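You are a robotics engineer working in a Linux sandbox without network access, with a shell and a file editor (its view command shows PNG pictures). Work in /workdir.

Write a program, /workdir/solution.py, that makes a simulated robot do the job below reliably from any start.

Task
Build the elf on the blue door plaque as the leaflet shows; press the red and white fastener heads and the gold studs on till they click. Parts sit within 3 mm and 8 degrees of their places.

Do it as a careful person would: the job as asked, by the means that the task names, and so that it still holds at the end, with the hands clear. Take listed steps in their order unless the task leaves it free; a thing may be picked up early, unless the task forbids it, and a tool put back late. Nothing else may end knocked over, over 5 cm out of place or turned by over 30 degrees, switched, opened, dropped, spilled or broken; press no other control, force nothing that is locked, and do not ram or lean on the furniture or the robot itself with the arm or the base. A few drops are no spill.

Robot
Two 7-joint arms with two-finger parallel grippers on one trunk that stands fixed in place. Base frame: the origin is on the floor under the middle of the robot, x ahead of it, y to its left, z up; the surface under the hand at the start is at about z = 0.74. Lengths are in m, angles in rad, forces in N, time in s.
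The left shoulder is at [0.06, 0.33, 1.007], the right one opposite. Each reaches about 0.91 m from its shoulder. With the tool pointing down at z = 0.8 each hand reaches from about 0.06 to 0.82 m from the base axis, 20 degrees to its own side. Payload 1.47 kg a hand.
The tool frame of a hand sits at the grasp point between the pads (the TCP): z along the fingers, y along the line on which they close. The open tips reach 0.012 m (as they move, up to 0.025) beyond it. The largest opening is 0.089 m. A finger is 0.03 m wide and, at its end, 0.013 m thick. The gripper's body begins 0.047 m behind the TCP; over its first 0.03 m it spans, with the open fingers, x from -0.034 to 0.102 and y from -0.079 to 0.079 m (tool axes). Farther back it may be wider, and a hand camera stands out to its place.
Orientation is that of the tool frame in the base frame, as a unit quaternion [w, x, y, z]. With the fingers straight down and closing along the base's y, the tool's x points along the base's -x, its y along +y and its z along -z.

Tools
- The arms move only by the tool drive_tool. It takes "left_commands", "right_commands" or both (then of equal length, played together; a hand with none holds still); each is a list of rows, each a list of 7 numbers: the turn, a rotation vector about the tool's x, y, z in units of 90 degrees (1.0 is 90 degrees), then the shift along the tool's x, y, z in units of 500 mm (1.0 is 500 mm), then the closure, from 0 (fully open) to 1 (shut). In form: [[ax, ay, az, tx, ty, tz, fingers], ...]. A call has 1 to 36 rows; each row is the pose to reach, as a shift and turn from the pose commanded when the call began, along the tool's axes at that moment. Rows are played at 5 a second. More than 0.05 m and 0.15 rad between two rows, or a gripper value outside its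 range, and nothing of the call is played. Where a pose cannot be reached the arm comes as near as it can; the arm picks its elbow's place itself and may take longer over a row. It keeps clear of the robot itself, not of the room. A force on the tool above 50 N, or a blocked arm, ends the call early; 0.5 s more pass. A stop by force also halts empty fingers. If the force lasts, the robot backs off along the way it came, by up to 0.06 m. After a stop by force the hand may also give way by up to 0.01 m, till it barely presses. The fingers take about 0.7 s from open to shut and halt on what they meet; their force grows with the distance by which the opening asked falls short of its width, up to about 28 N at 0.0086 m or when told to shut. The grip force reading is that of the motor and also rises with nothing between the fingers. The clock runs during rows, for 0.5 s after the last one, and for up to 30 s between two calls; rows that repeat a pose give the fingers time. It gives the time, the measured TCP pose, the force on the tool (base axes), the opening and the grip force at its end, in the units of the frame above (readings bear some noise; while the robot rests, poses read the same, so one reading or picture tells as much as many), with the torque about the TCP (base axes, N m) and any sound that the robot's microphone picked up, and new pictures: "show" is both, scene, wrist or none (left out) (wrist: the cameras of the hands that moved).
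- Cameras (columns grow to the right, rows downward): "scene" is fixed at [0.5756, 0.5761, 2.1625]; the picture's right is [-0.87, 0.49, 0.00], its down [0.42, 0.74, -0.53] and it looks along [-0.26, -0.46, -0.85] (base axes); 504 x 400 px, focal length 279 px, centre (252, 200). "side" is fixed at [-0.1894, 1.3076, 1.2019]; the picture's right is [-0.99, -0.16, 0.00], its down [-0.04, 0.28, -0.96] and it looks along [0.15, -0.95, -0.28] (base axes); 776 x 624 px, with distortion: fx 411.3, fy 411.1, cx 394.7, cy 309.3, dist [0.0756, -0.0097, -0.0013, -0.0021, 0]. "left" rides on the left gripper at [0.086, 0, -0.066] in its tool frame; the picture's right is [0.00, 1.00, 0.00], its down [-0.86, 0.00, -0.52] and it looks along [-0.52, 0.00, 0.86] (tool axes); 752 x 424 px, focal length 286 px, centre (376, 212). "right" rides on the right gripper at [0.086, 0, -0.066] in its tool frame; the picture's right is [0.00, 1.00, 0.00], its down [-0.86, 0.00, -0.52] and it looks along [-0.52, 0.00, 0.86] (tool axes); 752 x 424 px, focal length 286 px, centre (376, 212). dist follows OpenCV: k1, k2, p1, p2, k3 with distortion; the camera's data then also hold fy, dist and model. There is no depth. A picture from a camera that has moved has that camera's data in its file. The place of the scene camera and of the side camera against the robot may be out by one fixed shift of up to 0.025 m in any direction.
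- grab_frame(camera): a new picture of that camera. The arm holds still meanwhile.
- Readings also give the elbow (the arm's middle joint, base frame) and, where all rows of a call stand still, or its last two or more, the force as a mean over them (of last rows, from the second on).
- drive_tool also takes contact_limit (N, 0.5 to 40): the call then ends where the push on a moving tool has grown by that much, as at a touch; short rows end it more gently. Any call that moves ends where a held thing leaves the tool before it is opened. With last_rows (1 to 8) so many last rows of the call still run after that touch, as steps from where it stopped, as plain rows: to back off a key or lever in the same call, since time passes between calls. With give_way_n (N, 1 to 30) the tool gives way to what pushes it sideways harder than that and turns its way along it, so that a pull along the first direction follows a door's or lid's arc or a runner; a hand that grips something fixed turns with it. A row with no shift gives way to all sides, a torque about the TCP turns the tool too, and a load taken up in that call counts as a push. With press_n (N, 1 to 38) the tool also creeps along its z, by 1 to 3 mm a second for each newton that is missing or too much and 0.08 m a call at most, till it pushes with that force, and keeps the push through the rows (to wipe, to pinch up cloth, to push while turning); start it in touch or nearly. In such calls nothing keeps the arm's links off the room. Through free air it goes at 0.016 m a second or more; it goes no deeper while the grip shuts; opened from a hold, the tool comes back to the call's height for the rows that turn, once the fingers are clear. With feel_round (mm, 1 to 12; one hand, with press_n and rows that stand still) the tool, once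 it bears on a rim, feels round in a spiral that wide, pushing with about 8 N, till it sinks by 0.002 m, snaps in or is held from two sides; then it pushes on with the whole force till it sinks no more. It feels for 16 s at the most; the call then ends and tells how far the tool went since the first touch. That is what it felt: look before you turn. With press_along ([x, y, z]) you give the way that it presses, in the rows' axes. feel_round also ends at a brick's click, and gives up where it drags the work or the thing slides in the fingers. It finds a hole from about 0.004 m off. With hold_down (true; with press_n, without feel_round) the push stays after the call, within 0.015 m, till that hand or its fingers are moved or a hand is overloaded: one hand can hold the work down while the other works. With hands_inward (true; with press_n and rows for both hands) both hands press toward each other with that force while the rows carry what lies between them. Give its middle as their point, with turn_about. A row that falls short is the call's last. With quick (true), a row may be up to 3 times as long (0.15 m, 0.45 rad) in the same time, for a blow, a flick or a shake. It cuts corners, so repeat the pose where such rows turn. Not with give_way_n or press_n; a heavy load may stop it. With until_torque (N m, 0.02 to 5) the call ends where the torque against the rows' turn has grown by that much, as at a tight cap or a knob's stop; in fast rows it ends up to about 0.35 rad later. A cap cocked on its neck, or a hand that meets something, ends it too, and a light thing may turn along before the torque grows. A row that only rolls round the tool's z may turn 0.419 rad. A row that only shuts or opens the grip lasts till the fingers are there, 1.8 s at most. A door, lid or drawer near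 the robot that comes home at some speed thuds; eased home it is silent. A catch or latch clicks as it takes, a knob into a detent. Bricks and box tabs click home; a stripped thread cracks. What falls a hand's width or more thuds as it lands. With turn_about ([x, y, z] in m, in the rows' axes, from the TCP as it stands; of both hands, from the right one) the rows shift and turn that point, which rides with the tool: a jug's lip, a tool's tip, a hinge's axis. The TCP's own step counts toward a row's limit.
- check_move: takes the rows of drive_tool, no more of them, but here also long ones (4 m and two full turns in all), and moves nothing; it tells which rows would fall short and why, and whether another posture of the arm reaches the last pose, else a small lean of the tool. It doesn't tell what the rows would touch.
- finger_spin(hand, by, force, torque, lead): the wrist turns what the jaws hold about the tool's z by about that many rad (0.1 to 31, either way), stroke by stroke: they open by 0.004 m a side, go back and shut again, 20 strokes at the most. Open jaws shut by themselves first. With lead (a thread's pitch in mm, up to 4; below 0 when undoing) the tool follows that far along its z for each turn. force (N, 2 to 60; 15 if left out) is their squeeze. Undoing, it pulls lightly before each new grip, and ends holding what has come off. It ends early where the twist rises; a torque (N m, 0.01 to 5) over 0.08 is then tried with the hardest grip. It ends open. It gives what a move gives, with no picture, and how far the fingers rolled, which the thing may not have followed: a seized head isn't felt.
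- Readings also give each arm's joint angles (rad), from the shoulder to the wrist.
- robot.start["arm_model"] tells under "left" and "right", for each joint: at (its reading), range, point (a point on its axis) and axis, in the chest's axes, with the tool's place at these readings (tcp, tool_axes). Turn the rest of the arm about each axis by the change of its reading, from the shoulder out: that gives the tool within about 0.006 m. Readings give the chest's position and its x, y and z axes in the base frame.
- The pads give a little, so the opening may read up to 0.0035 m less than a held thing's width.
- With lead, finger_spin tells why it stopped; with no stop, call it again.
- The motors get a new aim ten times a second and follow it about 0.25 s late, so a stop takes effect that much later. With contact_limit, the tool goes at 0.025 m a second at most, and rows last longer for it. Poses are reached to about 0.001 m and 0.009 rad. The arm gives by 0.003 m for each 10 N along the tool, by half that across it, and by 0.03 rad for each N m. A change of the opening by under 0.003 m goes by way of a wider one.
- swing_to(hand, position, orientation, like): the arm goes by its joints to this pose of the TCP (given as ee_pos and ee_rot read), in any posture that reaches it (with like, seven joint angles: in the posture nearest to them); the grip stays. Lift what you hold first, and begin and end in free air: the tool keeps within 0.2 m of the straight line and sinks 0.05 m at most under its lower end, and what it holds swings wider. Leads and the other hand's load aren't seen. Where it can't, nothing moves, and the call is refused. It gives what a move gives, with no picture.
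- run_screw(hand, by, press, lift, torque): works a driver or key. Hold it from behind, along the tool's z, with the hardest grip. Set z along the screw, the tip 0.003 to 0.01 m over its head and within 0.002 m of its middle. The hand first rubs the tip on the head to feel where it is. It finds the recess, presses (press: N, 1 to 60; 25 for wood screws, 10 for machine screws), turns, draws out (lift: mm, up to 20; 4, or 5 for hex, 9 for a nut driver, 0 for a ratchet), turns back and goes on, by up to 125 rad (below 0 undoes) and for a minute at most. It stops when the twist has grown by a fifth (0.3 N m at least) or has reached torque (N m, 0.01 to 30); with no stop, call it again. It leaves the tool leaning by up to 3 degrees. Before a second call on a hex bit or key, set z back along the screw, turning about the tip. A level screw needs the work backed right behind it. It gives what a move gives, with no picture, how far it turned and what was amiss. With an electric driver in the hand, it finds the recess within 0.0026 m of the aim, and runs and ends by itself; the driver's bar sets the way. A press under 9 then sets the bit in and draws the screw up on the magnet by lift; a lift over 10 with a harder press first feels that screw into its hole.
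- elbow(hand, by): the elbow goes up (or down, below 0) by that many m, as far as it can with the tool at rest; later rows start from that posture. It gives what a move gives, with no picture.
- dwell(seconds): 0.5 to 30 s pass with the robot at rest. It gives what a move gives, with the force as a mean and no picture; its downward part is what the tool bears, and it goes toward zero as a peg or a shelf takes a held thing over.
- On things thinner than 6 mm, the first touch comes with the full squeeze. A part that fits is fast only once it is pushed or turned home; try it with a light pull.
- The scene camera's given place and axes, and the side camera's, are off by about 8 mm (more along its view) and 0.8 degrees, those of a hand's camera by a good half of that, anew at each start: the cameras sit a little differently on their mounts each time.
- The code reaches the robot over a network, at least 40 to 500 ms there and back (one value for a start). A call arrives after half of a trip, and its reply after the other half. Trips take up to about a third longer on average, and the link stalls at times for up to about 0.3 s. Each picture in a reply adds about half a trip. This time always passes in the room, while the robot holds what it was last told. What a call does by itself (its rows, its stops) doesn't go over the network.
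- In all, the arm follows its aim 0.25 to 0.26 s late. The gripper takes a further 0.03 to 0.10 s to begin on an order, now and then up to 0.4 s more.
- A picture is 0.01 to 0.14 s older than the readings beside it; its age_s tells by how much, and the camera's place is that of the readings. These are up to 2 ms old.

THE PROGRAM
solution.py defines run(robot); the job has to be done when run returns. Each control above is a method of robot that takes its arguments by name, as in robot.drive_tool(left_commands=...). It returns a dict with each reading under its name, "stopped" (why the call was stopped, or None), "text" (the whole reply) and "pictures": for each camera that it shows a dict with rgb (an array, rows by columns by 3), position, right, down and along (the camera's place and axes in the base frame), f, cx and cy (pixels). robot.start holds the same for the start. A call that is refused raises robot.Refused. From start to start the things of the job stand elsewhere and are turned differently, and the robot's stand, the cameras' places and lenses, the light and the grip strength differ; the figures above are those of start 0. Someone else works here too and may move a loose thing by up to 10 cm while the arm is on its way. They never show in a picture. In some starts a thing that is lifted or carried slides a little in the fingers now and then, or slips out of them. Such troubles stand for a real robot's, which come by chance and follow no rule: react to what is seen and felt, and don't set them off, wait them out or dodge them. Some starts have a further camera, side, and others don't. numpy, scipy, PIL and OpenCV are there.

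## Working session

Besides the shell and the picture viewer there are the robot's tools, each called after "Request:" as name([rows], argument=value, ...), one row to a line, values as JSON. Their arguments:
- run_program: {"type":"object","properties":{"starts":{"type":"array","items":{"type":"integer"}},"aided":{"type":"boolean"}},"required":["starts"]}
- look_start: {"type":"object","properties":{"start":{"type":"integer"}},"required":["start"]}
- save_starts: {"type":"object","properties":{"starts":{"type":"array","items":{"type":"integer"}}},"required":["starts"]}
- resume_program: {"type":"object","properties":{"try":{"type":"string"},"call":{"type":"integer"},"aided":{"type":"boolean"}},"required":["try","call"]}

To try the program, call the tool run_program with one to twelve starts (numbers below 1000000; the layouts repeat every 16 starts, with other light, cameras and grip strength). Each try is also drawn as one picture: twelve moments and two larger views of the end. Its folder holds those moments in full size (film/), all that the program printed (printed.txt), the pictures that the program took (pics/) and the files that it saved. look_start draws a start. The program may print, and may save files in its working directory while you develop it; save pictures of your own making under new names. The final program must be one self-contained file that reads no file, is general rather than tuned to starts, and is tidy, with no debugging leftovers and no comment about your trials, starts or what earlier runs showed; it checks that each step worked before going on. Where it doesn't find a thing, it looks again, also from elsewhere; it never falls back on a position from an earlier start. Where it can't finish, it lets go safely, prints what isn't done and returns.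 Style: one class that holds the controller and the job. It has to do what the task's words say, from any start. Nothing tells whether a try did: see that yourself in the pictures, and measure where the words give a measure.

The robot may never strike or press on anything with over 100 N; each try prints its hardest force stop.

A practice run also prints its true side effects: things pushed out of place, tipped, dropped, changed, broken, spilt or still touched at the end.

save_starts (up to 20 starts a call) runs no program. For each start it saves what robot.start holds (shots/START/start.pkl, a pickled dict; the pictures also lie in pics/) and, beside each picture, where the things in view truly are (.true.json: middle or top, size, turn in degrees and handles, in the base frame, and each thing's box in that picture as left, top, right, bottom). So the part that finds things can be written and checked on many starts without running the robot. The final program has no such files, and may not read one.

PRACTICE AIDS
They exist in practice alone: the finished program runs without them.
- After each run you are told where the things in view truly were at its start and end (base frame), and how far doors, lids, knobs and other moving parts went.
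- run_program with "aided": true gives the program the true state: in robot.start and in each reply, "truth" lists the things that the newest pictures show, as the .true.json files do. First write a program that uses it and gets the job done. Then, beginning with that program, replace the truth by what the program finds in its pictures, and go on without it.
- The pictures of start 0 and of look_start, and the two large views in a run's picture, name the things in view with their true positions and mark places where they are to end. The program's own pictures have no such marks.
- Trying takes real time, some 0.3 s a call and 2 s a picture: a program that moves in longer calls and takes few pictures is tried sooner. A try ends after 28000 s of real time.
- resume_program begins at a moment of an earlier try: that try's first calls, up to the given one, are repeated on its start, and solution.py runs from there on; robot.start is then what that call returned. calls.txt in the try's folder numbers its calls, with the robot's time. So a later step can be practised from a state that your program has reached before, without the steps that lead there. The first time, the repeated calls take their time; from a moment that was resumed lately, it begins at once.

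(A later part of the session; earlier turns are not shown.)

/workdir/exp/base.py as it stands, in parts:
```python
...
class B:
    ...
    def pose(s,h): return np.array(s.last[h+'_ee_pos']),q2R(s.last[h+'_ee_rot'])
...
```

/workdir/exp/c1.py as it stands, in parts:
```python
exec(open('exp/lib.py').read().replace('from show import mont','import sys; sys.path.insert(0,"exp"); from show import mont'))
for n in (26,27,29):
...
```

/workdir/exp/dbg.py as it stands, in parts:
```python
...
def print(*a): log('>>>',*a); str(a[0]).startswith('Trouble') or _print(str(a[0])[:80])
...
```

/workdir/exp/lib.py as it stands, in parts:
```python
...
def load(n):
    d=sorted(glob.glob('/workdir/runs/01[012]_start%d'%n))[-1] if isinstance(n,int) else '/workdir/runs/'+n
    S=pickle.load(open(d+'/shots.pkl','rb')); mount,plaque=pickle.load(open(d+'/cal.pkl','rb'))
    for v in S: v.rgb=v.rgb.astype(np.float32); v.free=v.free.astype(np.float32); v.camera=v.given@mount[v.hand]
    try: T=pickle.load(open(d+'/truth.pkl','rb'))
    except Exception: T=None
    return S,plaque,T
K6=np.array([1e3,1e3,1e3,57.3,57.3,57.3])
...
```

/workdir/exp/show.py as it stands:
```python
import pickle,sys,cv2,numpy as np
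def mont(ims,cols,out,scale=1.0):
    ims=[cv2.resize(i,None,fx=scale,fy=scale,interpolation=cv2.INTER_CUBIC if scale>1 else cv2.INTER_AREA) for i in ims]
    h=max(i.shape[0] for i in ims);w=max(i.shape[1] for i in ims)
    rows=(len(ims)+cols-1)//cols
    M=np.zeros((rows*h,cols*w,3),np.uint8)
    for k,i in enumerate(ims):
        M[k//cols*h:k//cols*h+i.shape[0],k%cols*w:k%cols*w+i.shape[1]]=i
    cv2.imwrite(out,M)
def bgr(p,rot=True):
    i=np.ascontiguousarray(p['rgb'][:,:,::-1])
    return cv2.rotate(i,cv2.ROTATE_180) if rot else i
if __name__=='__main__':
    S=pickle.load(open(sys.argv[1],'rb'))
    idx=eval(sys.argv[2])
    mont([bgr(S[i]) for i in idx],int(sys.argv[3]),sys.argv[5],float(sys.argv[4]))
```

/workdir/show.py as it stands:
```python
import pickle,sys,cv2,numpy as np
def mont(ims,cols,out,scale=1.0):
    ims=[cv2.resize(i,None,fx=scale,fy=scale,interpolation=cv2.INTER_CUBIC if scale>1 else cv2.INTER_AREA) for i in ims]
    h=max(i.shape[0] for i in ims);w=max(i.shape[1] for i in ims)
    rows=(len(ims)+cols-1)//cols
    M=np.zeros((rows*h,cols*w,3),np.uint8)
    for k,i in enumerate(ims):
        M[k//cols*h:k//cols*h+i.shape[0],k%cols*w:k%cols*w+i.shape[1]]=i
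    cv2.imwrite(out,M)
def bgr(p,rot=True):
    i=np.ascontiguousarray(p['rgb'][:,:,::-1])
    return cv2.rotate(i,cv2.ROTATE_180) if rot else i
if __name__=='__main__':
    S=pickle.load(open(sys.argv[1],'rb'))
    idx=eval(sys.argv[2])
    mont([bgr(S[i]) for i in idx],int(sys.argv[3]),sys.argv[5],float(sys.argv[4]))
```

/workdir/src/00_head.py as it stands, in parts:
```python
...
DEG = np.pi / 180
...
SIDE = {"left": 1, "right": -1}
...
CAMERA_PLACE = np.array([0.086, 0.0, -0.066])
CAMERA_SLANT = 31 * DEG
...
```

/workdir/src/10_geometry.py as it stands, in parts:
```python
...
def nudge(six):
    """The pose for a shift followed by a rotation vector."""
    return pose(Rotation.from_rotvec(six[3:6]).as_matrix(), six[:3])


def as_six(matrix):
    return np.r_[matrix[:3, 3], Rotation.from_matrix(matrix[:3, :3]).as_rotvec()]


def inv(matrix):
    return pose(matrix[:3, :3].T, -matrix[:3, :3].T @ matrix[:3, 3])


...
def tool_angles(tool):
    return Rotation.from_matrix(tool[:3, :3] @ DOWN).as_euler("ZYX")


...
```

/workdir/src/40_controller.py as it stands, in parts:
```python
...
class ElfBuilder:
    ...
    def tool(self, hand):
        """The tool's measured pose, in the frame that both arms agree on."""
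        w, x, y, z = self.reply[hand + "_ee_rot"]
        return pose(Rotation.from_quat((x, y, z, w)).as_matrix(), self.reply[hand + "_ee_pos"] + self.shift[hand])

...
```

Request:
run_program(starts=[65,71,72,74,75,77,79,83], aided=true)

```text
start 65: the program ran to its end; ended at 854 s after 435 calls; force stops 0; side effects: none; picture: runs/019_start65/film.png
truly, at the start (base frame, m): door plaque middle [0.602, 0.075, 0.756], turned -90.0 degrees; elf hand middle [0.611, -0.401, 0.743], turned -98.0 degrees; elf boot middle [0.72, -0.32, 0.757], turned 80.0 degrees; elf hand middle [0.561, 0.454, 0.758], turned -143.0 degrees; elf boot middle [0.612, 0.277, 0.749], turned -66.0 degrees; elf sleeve middle [0.474, -0.239, 0.749], turned -131.0 degrees; elf sleeve middle [0.456, 0.359, 0.749], turned 55.0 degrees; elf thigh middle [0.456, 0.259, 0.748], turned 47.0 degrees; elf thigh middle [0.476, 0.562, 0.743], turned 112.0 degrees; elf tunic middle [0.643, -0.146, 0.761], turned 174.0 degrees; elf head middle [0.724, 0.435, 0.762], turned 127.0 degrees; fastener head middle [0.534, -0.34, 0.751], turned -139.0 degrees; fastener head middle [0.75, -0.073, 0.745], turned 177.0 degrees; fastener head middle [0.811, -0.222, 0.745], turned 136.0 degrees; fastener head middle [0.548, -0.22, 0.751], turned -133.0 degrees; fastener head middle [0.409, -0.137, 0.745], turned 61.0 degrees
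truly, at the end (base frame, m): door plaque middle [0.602, 0.075, 0.756], turned -90.0 degrees; elf hand middle [0.611, -0.401, 0.743], turned -98.0 degrees; elf boot middle [0.72, -0.32, 0.757], turned 81.0 degrees; elf hand middle [0.561, 0.454, 0.758], turned -143.0 degrees; elf boot middle [0.612, 0.277, 0.749], turned -66.0 degrees; elf sleeve middle [0.622, 0.026, 0.757], turned 70.0 degrees; elf sleeve middle [0.621, 0.125, 0.757], turned -70.0 degrees; elf thigh middle [0.535, 0.048, 0.757], turned -163.0 degrees; elf thigh middle [0.535, 0.102, 0.757], turned 164.0 degrees; elf tunic middle [0.59, 0.075, 0.767], turned -90.0 degrees; elf head middle [0.724, 0.435, 0.762], turned 127.0 degrees; fastener head middle [0.534, -0.34, 0.751], turned -139.0 degrees; fastener head middle [0.548, -0.22, 0.751], turned -133.0 degrees; fastener head middle [0.409, -0.137, 0.745], turned 61.0 degrees; fastener head middle [0.543, -0.299, 0.751], turned -178.0 degrees; large stud middle [0.623, -0.288, 0.752], turned -75.0 degrees
Not done: right boot, left boot, right hand, left hand, red fastener head at the

start 71: the program ran to its end; ended at 1691 s after 904 calls; force stops 0; side effects: none; picture: runs/019_start71/film.png
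truly, at the start (base frame, m): door plaque middle [0.658, -0.07, 0.756], turned -91.0 degrees; elf hand middle [0.609, -0.272, 0.756], turned -126.0 degrees; elf boot middle [0.735, -0.502, 0.749], turned 94.0 degrees; elf hand middle [0.508, 0.414, 0.743], turned 88.0 degrees; elf boot middle [0.691, 0.165, 0.757], turned -87.0 degrees; elf sleeve middle [0.501, -0.39, 0.749], turned -88.0 degrees; elf sleeve middle [0.834, 0.198, 0.749], turned 113.0 degrees; elf thigh middle [0.673, 0.264, 0.749], turned -137.0 degrees; elf thigh middle [0.6, 0.325, 0.755], turned -165.0 degrees; elf tunic middle [0.795, -0.359, 0.758], turned -105.0 degrees; elf head middle [0.815, 0.352, 0.76], turned -53.0 degrees; fastener head middle [0.599, -0.374, 0.751], turned -2.0 degrees; fastener head middle [0.546, -0.56, 0.745], turned 63.0 degrees; fastener head middle [0.62, -0.549, 0.745], turned 177.0 degrees; fastener head middle [0.498, -0.545, 0.745], turned 164.0 degrees; fastener head middle [0.654, -0.552, 0.745], turned 59.0 degrees
truly, at the end (base frame, m): door plaque middle [0.663, -0.065, 0.756], turned -91.0 degrees; elf hand middle [0.646, -0.147, 0.762], turned -91.0 degrees; elf boot middle [0.545, -0.107, 0.762], turned -92.0 degrees; elf hand middle [0.65, 0.019, 0.762], turned -92.0 degrees; elf boot middle [0.547, -0.017, 0.762], turned -91.0 degrees; elf sleeve middle [0.682, -0.115, 0.757], turned -111.0 degrees; elf sleeve middle [0.684, -0.016, 0.757], turned -72.0 degrees; elf thigh middle [0.598, -0.036, 0.757], turned 162.0 degrees; elf thigh middle [0.596, -0.091, 0.757], turned -166.0 degrees; elf tunic middle [0.652, -0.065, 0.767], turned -92.0 degrees; elf head middle [0.756, -0.059, 0.774], turned -91.0 degrees; fastener head middle [0.613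, -0.086, 0.771], turned 85.0 degrees; fastener head middle [0.614, -0.041, 0.771], turned 122.0 degrees; fastener head middle [0.689, -0.096, 0.771], turned 19.0 degrees; fastener head middle [0.675, -0.133, 0.771], turned 78.0 degrees; fastener head middle [0.678, 0.002, 0.771], turned -31.0 degrees
The elf is built.

start 72: the program ran to its end; ended at 1699 s after 890 calls; force stops 0; side effects: none; picture: runs/019_start72/film.png
truly, at the start (base frame, m): door plaque middle [0.676, 0.073, 0.756], turned 90.0 degrees; elf hand middle [0.582, -0.279, 0.749], turned 6.0 degrees; elf boot middle [0.79, -0.338, 0.754], turned 15.0 degrees; elf hand middle [0.652, 0.464, 0.758], turned -152.0 degrees; elf boot middle [0.729, 0.316, 0.749], turned -3.0 degrees; elf sleeve middle [0.562, -0.173, 0.749], turned 176.0 degrees; elf sleeve middle [0.649, 0.303, 0.756], turned -109.0 degrees; elf thigh middle [0.828, 0.33, 0.753], turned 108.0 degrees; elf thigh middle [0.518, 0.5, 0.747], turned -48.0 degrees; elf tunic middle [0.703, -0.143, 0.762], turned -161.0 degrees; elf head middle [0.81, 0.514, 0.76], turned 94.0 degrees; fastener head middle [0.795, -0.253, 0.751], turned 45.0 degrees; fastener head middle [0.721, -0.255, 0.751], turned 135.0 degrees; fastener head middle [0.869, -0.066, 0.745], turned -114.0 degrees; fastener head middle [0.505, -0.341, 0.751], turned -62.0 degrees; fastener head middle [0.635, -0.41, 0.745], turned 20.0 degrees
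truly, at the end (base frame, m): door plaque middle [0.676, 0.073, 0.756], turned 90.0 degrees; elf hand middle [0.69, 0.156, 0.762], turned 90.0 degrees; elf boot middle [0.793, 0.119, 0.762], turned 90.0 degrees; elf hand middle [0.691, -0.01, 0.762], turned 91.0 degrees; elf boot middle [0.794, 0.028, 0.762], turned 90.0 degrees; elf sleeve middle [0.656, 0.122, 0.757], turned 70.0 degrees; elf sleeve middle [0.657, 0.023, 0.757], turned -70.0 degrees; elf thigh middle [0.743, 0.046, 0.757], turned -16.0 degrees; elf thigh middle [0.743, 0.1, 0.757], turned -163.0 degrees; elf tunic middle [0.687, 0.073, 0.767], turned 90.0 degrees; elf head middle [0.584, 0.064, 0.774], turned 91.0 degrees; fastener head middle [0.646, 0.023, 0.767], turned 30.0 degrees; fastener head middle [0.649, 0.104, 0.771], turned 113.0 degrees; fastener head middle [0.65, 0.042, 0.771], turned 130.0 degrees; fastener head middle [0.663, 0.005, 0.771], turned 97.0 degrees; fastener head middle [0.662, 0.14, 0.771], turned -24.0 degrees
The elf is built.

start 74: the program ran to its end; ended at 600 s after 261 calls; force stops 0; side effects: none; picture: runs/019_start74/film.png
truly, at the start (base frame, m): door plaque middle [0.674, 0.122, 0.756], turned -88.0 degrees; elf hand middle [0.531, -0.227, 0.749], turned -69.0 degrees; elf boot middle [0.749, -0.299, 0.749], turned 69.0 degrees; elf hand middle [0.527, 0.386, 0.758], turned -106.0 degrees; elf boot middle [0.679, 0.359, 0.756], turned -102.0 degrees; elf sleeve middle [0.541, -0.387, 0.743], turned -169.0 degrees; elf sleeve middle [0.852, 0.426, 0.743], turned 116.0 degrees; elf thigh middle [0.619, 0.582, 0.746], turned -10.0 degrees; elf thigh middle [0.488, 0.569, 0.748], turned 76.0 degrees; elf tunic middle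 [0.766, -0.135, 0.763], turned -180.0 degrees; elf head middle [0.76, 0.551, 0.758], turned -173.0 degrees; fastener head middle [0.499, -0.046, 0.751], turned 127.0 degrees; fastener head middle [0.652, -0.197, 0.751], turned -100.0 degrees; fastener head middle [0.577, -0.081, 0.751], turned -45.0 degrees; fastener head middle [0.602, -0.191, 0.751], turned 30.0 degrees; fastener head middle [0.638, -0.287, 0.751], turned -2.0 degrees
truly, at the end (base frame, m): door plaque middle [0.674, 0.122, 0.756], turned -88.0 degrees; elf hand middle [0.531, -0.227, 0.749], turned -69.0 degrees; elf boot middle [0.749, -0.299, 0.749], turned 69.0 degrees; elf hand middle [0.527, 0.386, 0.758], turned -106.0 degrees; elf boot middle [0.682, 0.357, 0.756], turned -108.0 degrees; elf sleeve middle [0.541, -0.387, 0.743], turned -169.0 degrees; elf sleeve middle [0.852, 0.426, 0.743], turned 116.0 degrees; elf thigh middle [0.609, 0.384, 0.749], turned 173.0 degrees; elf thigh middle [0.488, 0.569, 0.748], turned 76.0 degrees; elf tunic middle [0.766, -0.135, 0.763], turned -180.0 degrees; elf head middle [0.76, 0.551, 0.758], turned -173.0 degrees; fastener head middle [0.499, -0.046, 0.751], turned 127.0 degrees; fastener head middle [0.602, -0.191, 0.751], turned 30.0 degrees; fastener head middle [0.638, -0.287, 0.751], turned -2.0 degrees; fastener head middle [0.456, 0.021, 0.745], turned 37.0 degrees; large stud middle [0.485, -0.354, 0.746], turned -6.0 degrees
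Not done: right thigh, left thigh, right sleeve, left sleeve, tunic, right boot,

start 75: the program ran to its end; ended at 1181 s after 661 calls; force stops 0; side effects: none; picture: runs/019_start75/film.png
truly, at the start (base frame, m): door plaque middle [0.602, -0.025, 0.756], turned -90.0 degrees; elf hand middle [0.567, -0.475, 0.748], turned -112.0 degrees; elf boot middle [0.688, -0.468, 0.751], turned -63.0 degrees; elf hand middle [0.544, 0.364, 0.758], turned -147.0 degrees; elf boot middle [0.588, 0.205, 0.758], turned 128.0 degrees; elf sleeve middle [0.507, -0.344, 0.749], turned -167.0 degrees; elf sleeve middle [0.794, 0.156, 0.743], turned 87.0 degrees; elf thigh middle [0.476, 0.179, 0.753], turned 92.0 degrees; elf thigh middle [0.441, 0.35, 0.754], turned -34.0 degrees; elf tunic middle [0.722, -0.288, 0.763], turned 128.0 degrees; elf head middle [0.678, 0.445, 0.758], turned 102.0 degrees; fastener head middle [0.522, -0.277, 0.751], turned 45.0 degrees; fastener head middle [0.428, -0.336, 0.745], turned 45.0 degrees; fastener head middle [0.46, -0.185, 0.745], turned 130.0 degrees; fastener head middle [0.565, -0.313, 0.751], turned -53.0 degrees; fastener head middle [0.466, -0.454, 0.751], turned 91.0 degrees
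truly, at the end (base frame, m): door plaque middle [0.602, -0.025, 0.756], turned -90.0 degrees; elf hand middle [0.587, -0.108, 0.762], turned -90.0 degrees; elf boot middle [0.485, -0.07, 0.762], turned -90.0 degrees; elf hand middle [0.561, -0.005, 0.772], turned -18.0 degrees; elf boot middle [0.484, 0.02, 0.762], turned -90.0 degrees; elf sleeve middle [0.622, -0.074, 0.757], turned -109.0 degrees; elf sleeve middle [0.622, 0.024, 0.757], turned -70.0 degrees; elf thigh middle [0.535, -0.053, 0.757], turned 17.0 degrees; elf thigh middle [0.535, 0.002, 0.757], turned -16.0 degrees; elf tunic middle [0.591, -0.025, 0.767], turned -90.0 degrees; elf head middle [0.678, 0.445, 0.758], turned 102.0 degrees; fastener head middle [0.522, -0.277, 0.751], turned 45.0 degrees; fastener head middle [0.428, -0.336, 0.745], turned 45.0 degrees; fastener head middle [0.46, -0.185, 0.745], turned 130.0 degrees; fastener head middle [0.565, -0.313, 0.751], turned -53.0 degrees; fastener head middle [0.546, -0.2, 0.751], turned 154.0 degrees
gave up

start 77: the program ran to its end; ended at 1873 s after 988 calls; force stops 0; side effects: none; picture: runs/019_start77/film.png
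truly, at the start (base frame, m): door plaque middle [0.614, 0.027, 0.756], turned -90.0 degrees; elf hand middle [0.499, -0.298, 0.749], turned 146.0 degrees; elf boot middle [0.441, -0.44, 0.747], turned -32.0 degrees; elf hand middle [0.543, 0.288, 0.749], turned 158.0 degrees; elf boot middle [0.452, 0.433, 0.751], turned -12.0 degrees; elf sleeve middle [0.534, -0.174, 0.749], turned -146.0 degrees; elf sleeve middle [0.547, 0.482, 0.747], turned 139.0 degrees; elf thigh middle [0.769, 0.226, 0.749], turned -3.0 degrees; elf thigh middle [0.434, 0.29, 0.746], turned 86.0 degrees; elf tunic middle [0.773, -0.37, 0.756], turned -97.0 degrees; elf head middle [0.728, 0.464, 0.758], turned 132.0 degrees; fastener head middle [0.59, -0.373, 0.751], turned 80.0 degrees; fastener head middle [0.411, -0.252, 0.745], turned 49.0 degrees; fastener head middle [0.559, -0.123, 0.745], turned -117.0 degrees; fastener head middle [0.715, -0.178, 0.751], turned -170.0 degrees; fastener head middle [0.591, -0.267, 0.751], turned 167.0 degrees
truly, at the end (base frame, m): door plaque middle [0.614, 0.026, 0.756], turned -89.0 degrees; elf hand middle [0.599, -0.057, 0.762], turned -89.0 degrees; elf boot middle [0.497, -0.02, 0.762], turned -89.0 degrees; elf hand middle [0.598, 0.109, 0.762], turned -90.0 degrees; elf boot middle [0.495, 0.07, 0.762], turned -89.0 degrees; elf sleeve middle [0.633, 0.076, 0.757], turned -70.0 degrees; elf sleeve middle [0.634, -0.023, 0.757], turned -109.0 degrees; elf thigh middle [0.547, -0.002, 0.757], turned 17.0 degrees; elf thigh middle [0.547, 0.053, 0.757], turned -15.0 degrees; elf tunic middle [0.602, 0.026, 0.767], turned -90.0 degrees; elf head middle [0.728, 0.464, 0.758], turned 132.0 degrees; fastener head middle [0.583, -0.11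, 0.747], turned -40.0 degrees; fastener head middle [0.564, 0.003, 0.771], turned -84.0 degrees; fastener head middle [0.628, -0.041, 0.771], turned 36.0 degrees; fastener head middle [0.53, -0.007, 0.771], turned 65.0 degrees; fastener head middle [0.606, -0.024, 0.761], turned 113.0 degrees
solution.py:2015: UserWarning: Gimbal lock detected. Setting third angle to zero since it is not possible to uniquely determine all angles.
  move = self.plan(thing, seats)
Not done: red fastener head at the left shoulder, white fastener head at the lef

start 79: the program ran to its end; ended at 1174 s after 600 calls; force stops 0; side effects: none; picture: runs/019_start79/film.png
truly, at the start (base frame, m): door plaque middle [0.724, 0.115, 0.756], turned 92.0 degrees; elf hand middle [0.536, -0.221, 0.748], turned -40.0 degrees; elf boot middle [0.848, -0.343, 0.746], turned -98.0 degrees; elf hand middle [0.678, 0.621, 0.746], turned 45.0 degrees; elf boot middle [0.613, 0.332, 0.754], turned 8.0 degrees; elf sleeve middle [0.633, -0.326, 0.747], turned -159.0 degrees; elf sleeve middle [0.727, 0.362, 0.758], turned 39.0 degrees; elf thigh middle [0.586, 0.482, 0.754], turned -114.0 degrees; elf thigh middle [0.665, 0.485, 0.755], turned 156.0 degrees; elf tunic middle [0.79, -0.111, 0.763], turned -94.0 degrees; elf head middle [0.897, 0.527, 0.757], turned 18.0 degrees; fastener head middle [0.749, -0.349, 0.745], turned 138.0 degrees; fastener head middle [0.513, -0.175, 0.745], turned -178.0 degrees; fastener head middle [0.625, -0.265, 0.751], turned -165.0 degrees; fastener head middle [0.695, -0.194, 0.751], turned -123.0 degrees; fastener head middle [0.716, -0.235, 0.751], turned 172.0 degrees
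truly, at the end (base frame, m): door plaque middle [0.724, 0.115, 0.756], turned 92.0 degrees; elf hand middle [0.736, 0.198, 0.762], turned 92.0 degrees; elf boot middle [0.84, 0.164, 0.762], turned 92.0 degrees; elf hand middle [0.741, 0.032, 0.763], turned 90.0 degrees; elf boot middle [0.842, 0.073, 0.762], turned 92.0 degrees; elf sleeve middle [0.705, 0.065, 0.757], turned -69.0 degrees; elf sleeve middle [0.702, 0.164, 0.757], turned 72.0 degrees; elf thigh middle [0.79, 0.144, 0.757], turned -162.0 degrees; elf thigh middle [0.791, 0.089, 0.757], turned -14.0 degrees; elf tunic middle [0.735, 0.115, 0.767], turned 92.0 degrees; elf head middle [0.897, 0.527, 0.757], turned 18.0 degrees; fastener head middle [0.513, -0.175, 0.745], turned -178.0 degrees; fastener head middle [0.625, -0.265, 0.751], turned -165.0 degrees; fastener head middle [0.695, -0.194, 0.751], turned -123.0 degrees; fastener head middle [0.52, -0.322, 0.745], turned 38.0 degrees; fastener head middle [0.887, -0.12, 0.745], turned 79.0 degrees
gave up

start 83: the program ran to its end; ended at 648 s after 309 calls; force stops 0; side effects: none; picture: runs/019_start83/film.png
truly, at the start (base frame, m): door plaque middle [0.609, -0.074, 0.756], turned -89.0 degrees; elf hand middle [0.421, -0.419, 0.746], turned 134.0 degrees; elf boot middle [0.726, -0.517, 0.749], turned 10.0 degrees; elf hand middle [0.693, 0.326, 0.754], turned -140.0 degrees; elf boot middle [0.537, 0.139, 0.753], turned 93.0 degrees; elf sleeve middle [0.581, -0.362, 0.749], turned 119.0 degrees; elf sleeve middle [0.78, 0.195, 0.754], turned 82.0 degrees; elf thigh middle [0.484, 0.256, 0.747], turned -25.0 degrees; elf thigh middle [0.611, 0.427, 0.743], turned -116.0 degrees; elf tunic middle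 [0.747, -0.342, 0.758], turned 29.0 degrees; elf head middle [0.828, 0.306, 0.757], turned -7.0 degrees; fastener head middle [0.409, -0.341, 0.745], turned 135.0 degrees; fastener head middle [0.462, -0.316, 0.751], turned 40.0 degrees; fastener head middle [0.586, -0.225, 0.748], turned 154.0 degrees; fastener head middle [0.631, -0.56, 0.745], turned 158.0 degrees; fastener head middle [0.825, -0.411, 0.745], turned -166.0 degrees
truly, at the end (base frame, m): door plaque middle [0.608, -0.074, 0.756], turned -89.0 degrees; elf hand middle [0.421, -0.419, 0.746], turned 134.0 degrees; elf boot middle [0.726, -0.517, 0.749], turned 10.0 degrees; elf hand middle [0.693, 0.326, 0.754], turned -140.0 degrees; elf boot middle [0.537, 0.139, 0.753], turned 93.0 degrees; elf sleeve middle [0.627, -0.025, 0.757], turned -70.0 degrees; elf sleeve middle [0.78, 0.195, 0.754], turned 82.0 degrees; elf thigh middle [0.484, 0.256, 0.747], turned -25.0 degrees; elf thigh middle [0.541, -0.098, 0.77], turned 17.0 degrees; elf tunic middle [0.747, -0.342, 0.758], turned 29.0 degrees; elf head middle [0.828, 0.306, 0.757], turned -7.0 degrees; fastener head middle [0.409, -0.341, 0.745], turned 135.0 degrees; fastener head middle [0.462, -0.316, 0.751], turned 40.0 degrees; fastener head middle [0.586, -0.225, 0.748], turned 154.0 degrees; fastener head middle [0.585, -0.491, 0.751], turned -129.0 degrees; fastener head middle [0.6, -0.275, 0.751], turned 16.0 degrees
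Not done: right thigh, left thigh, right sleeve, tunic, right boot, left boot, r
```

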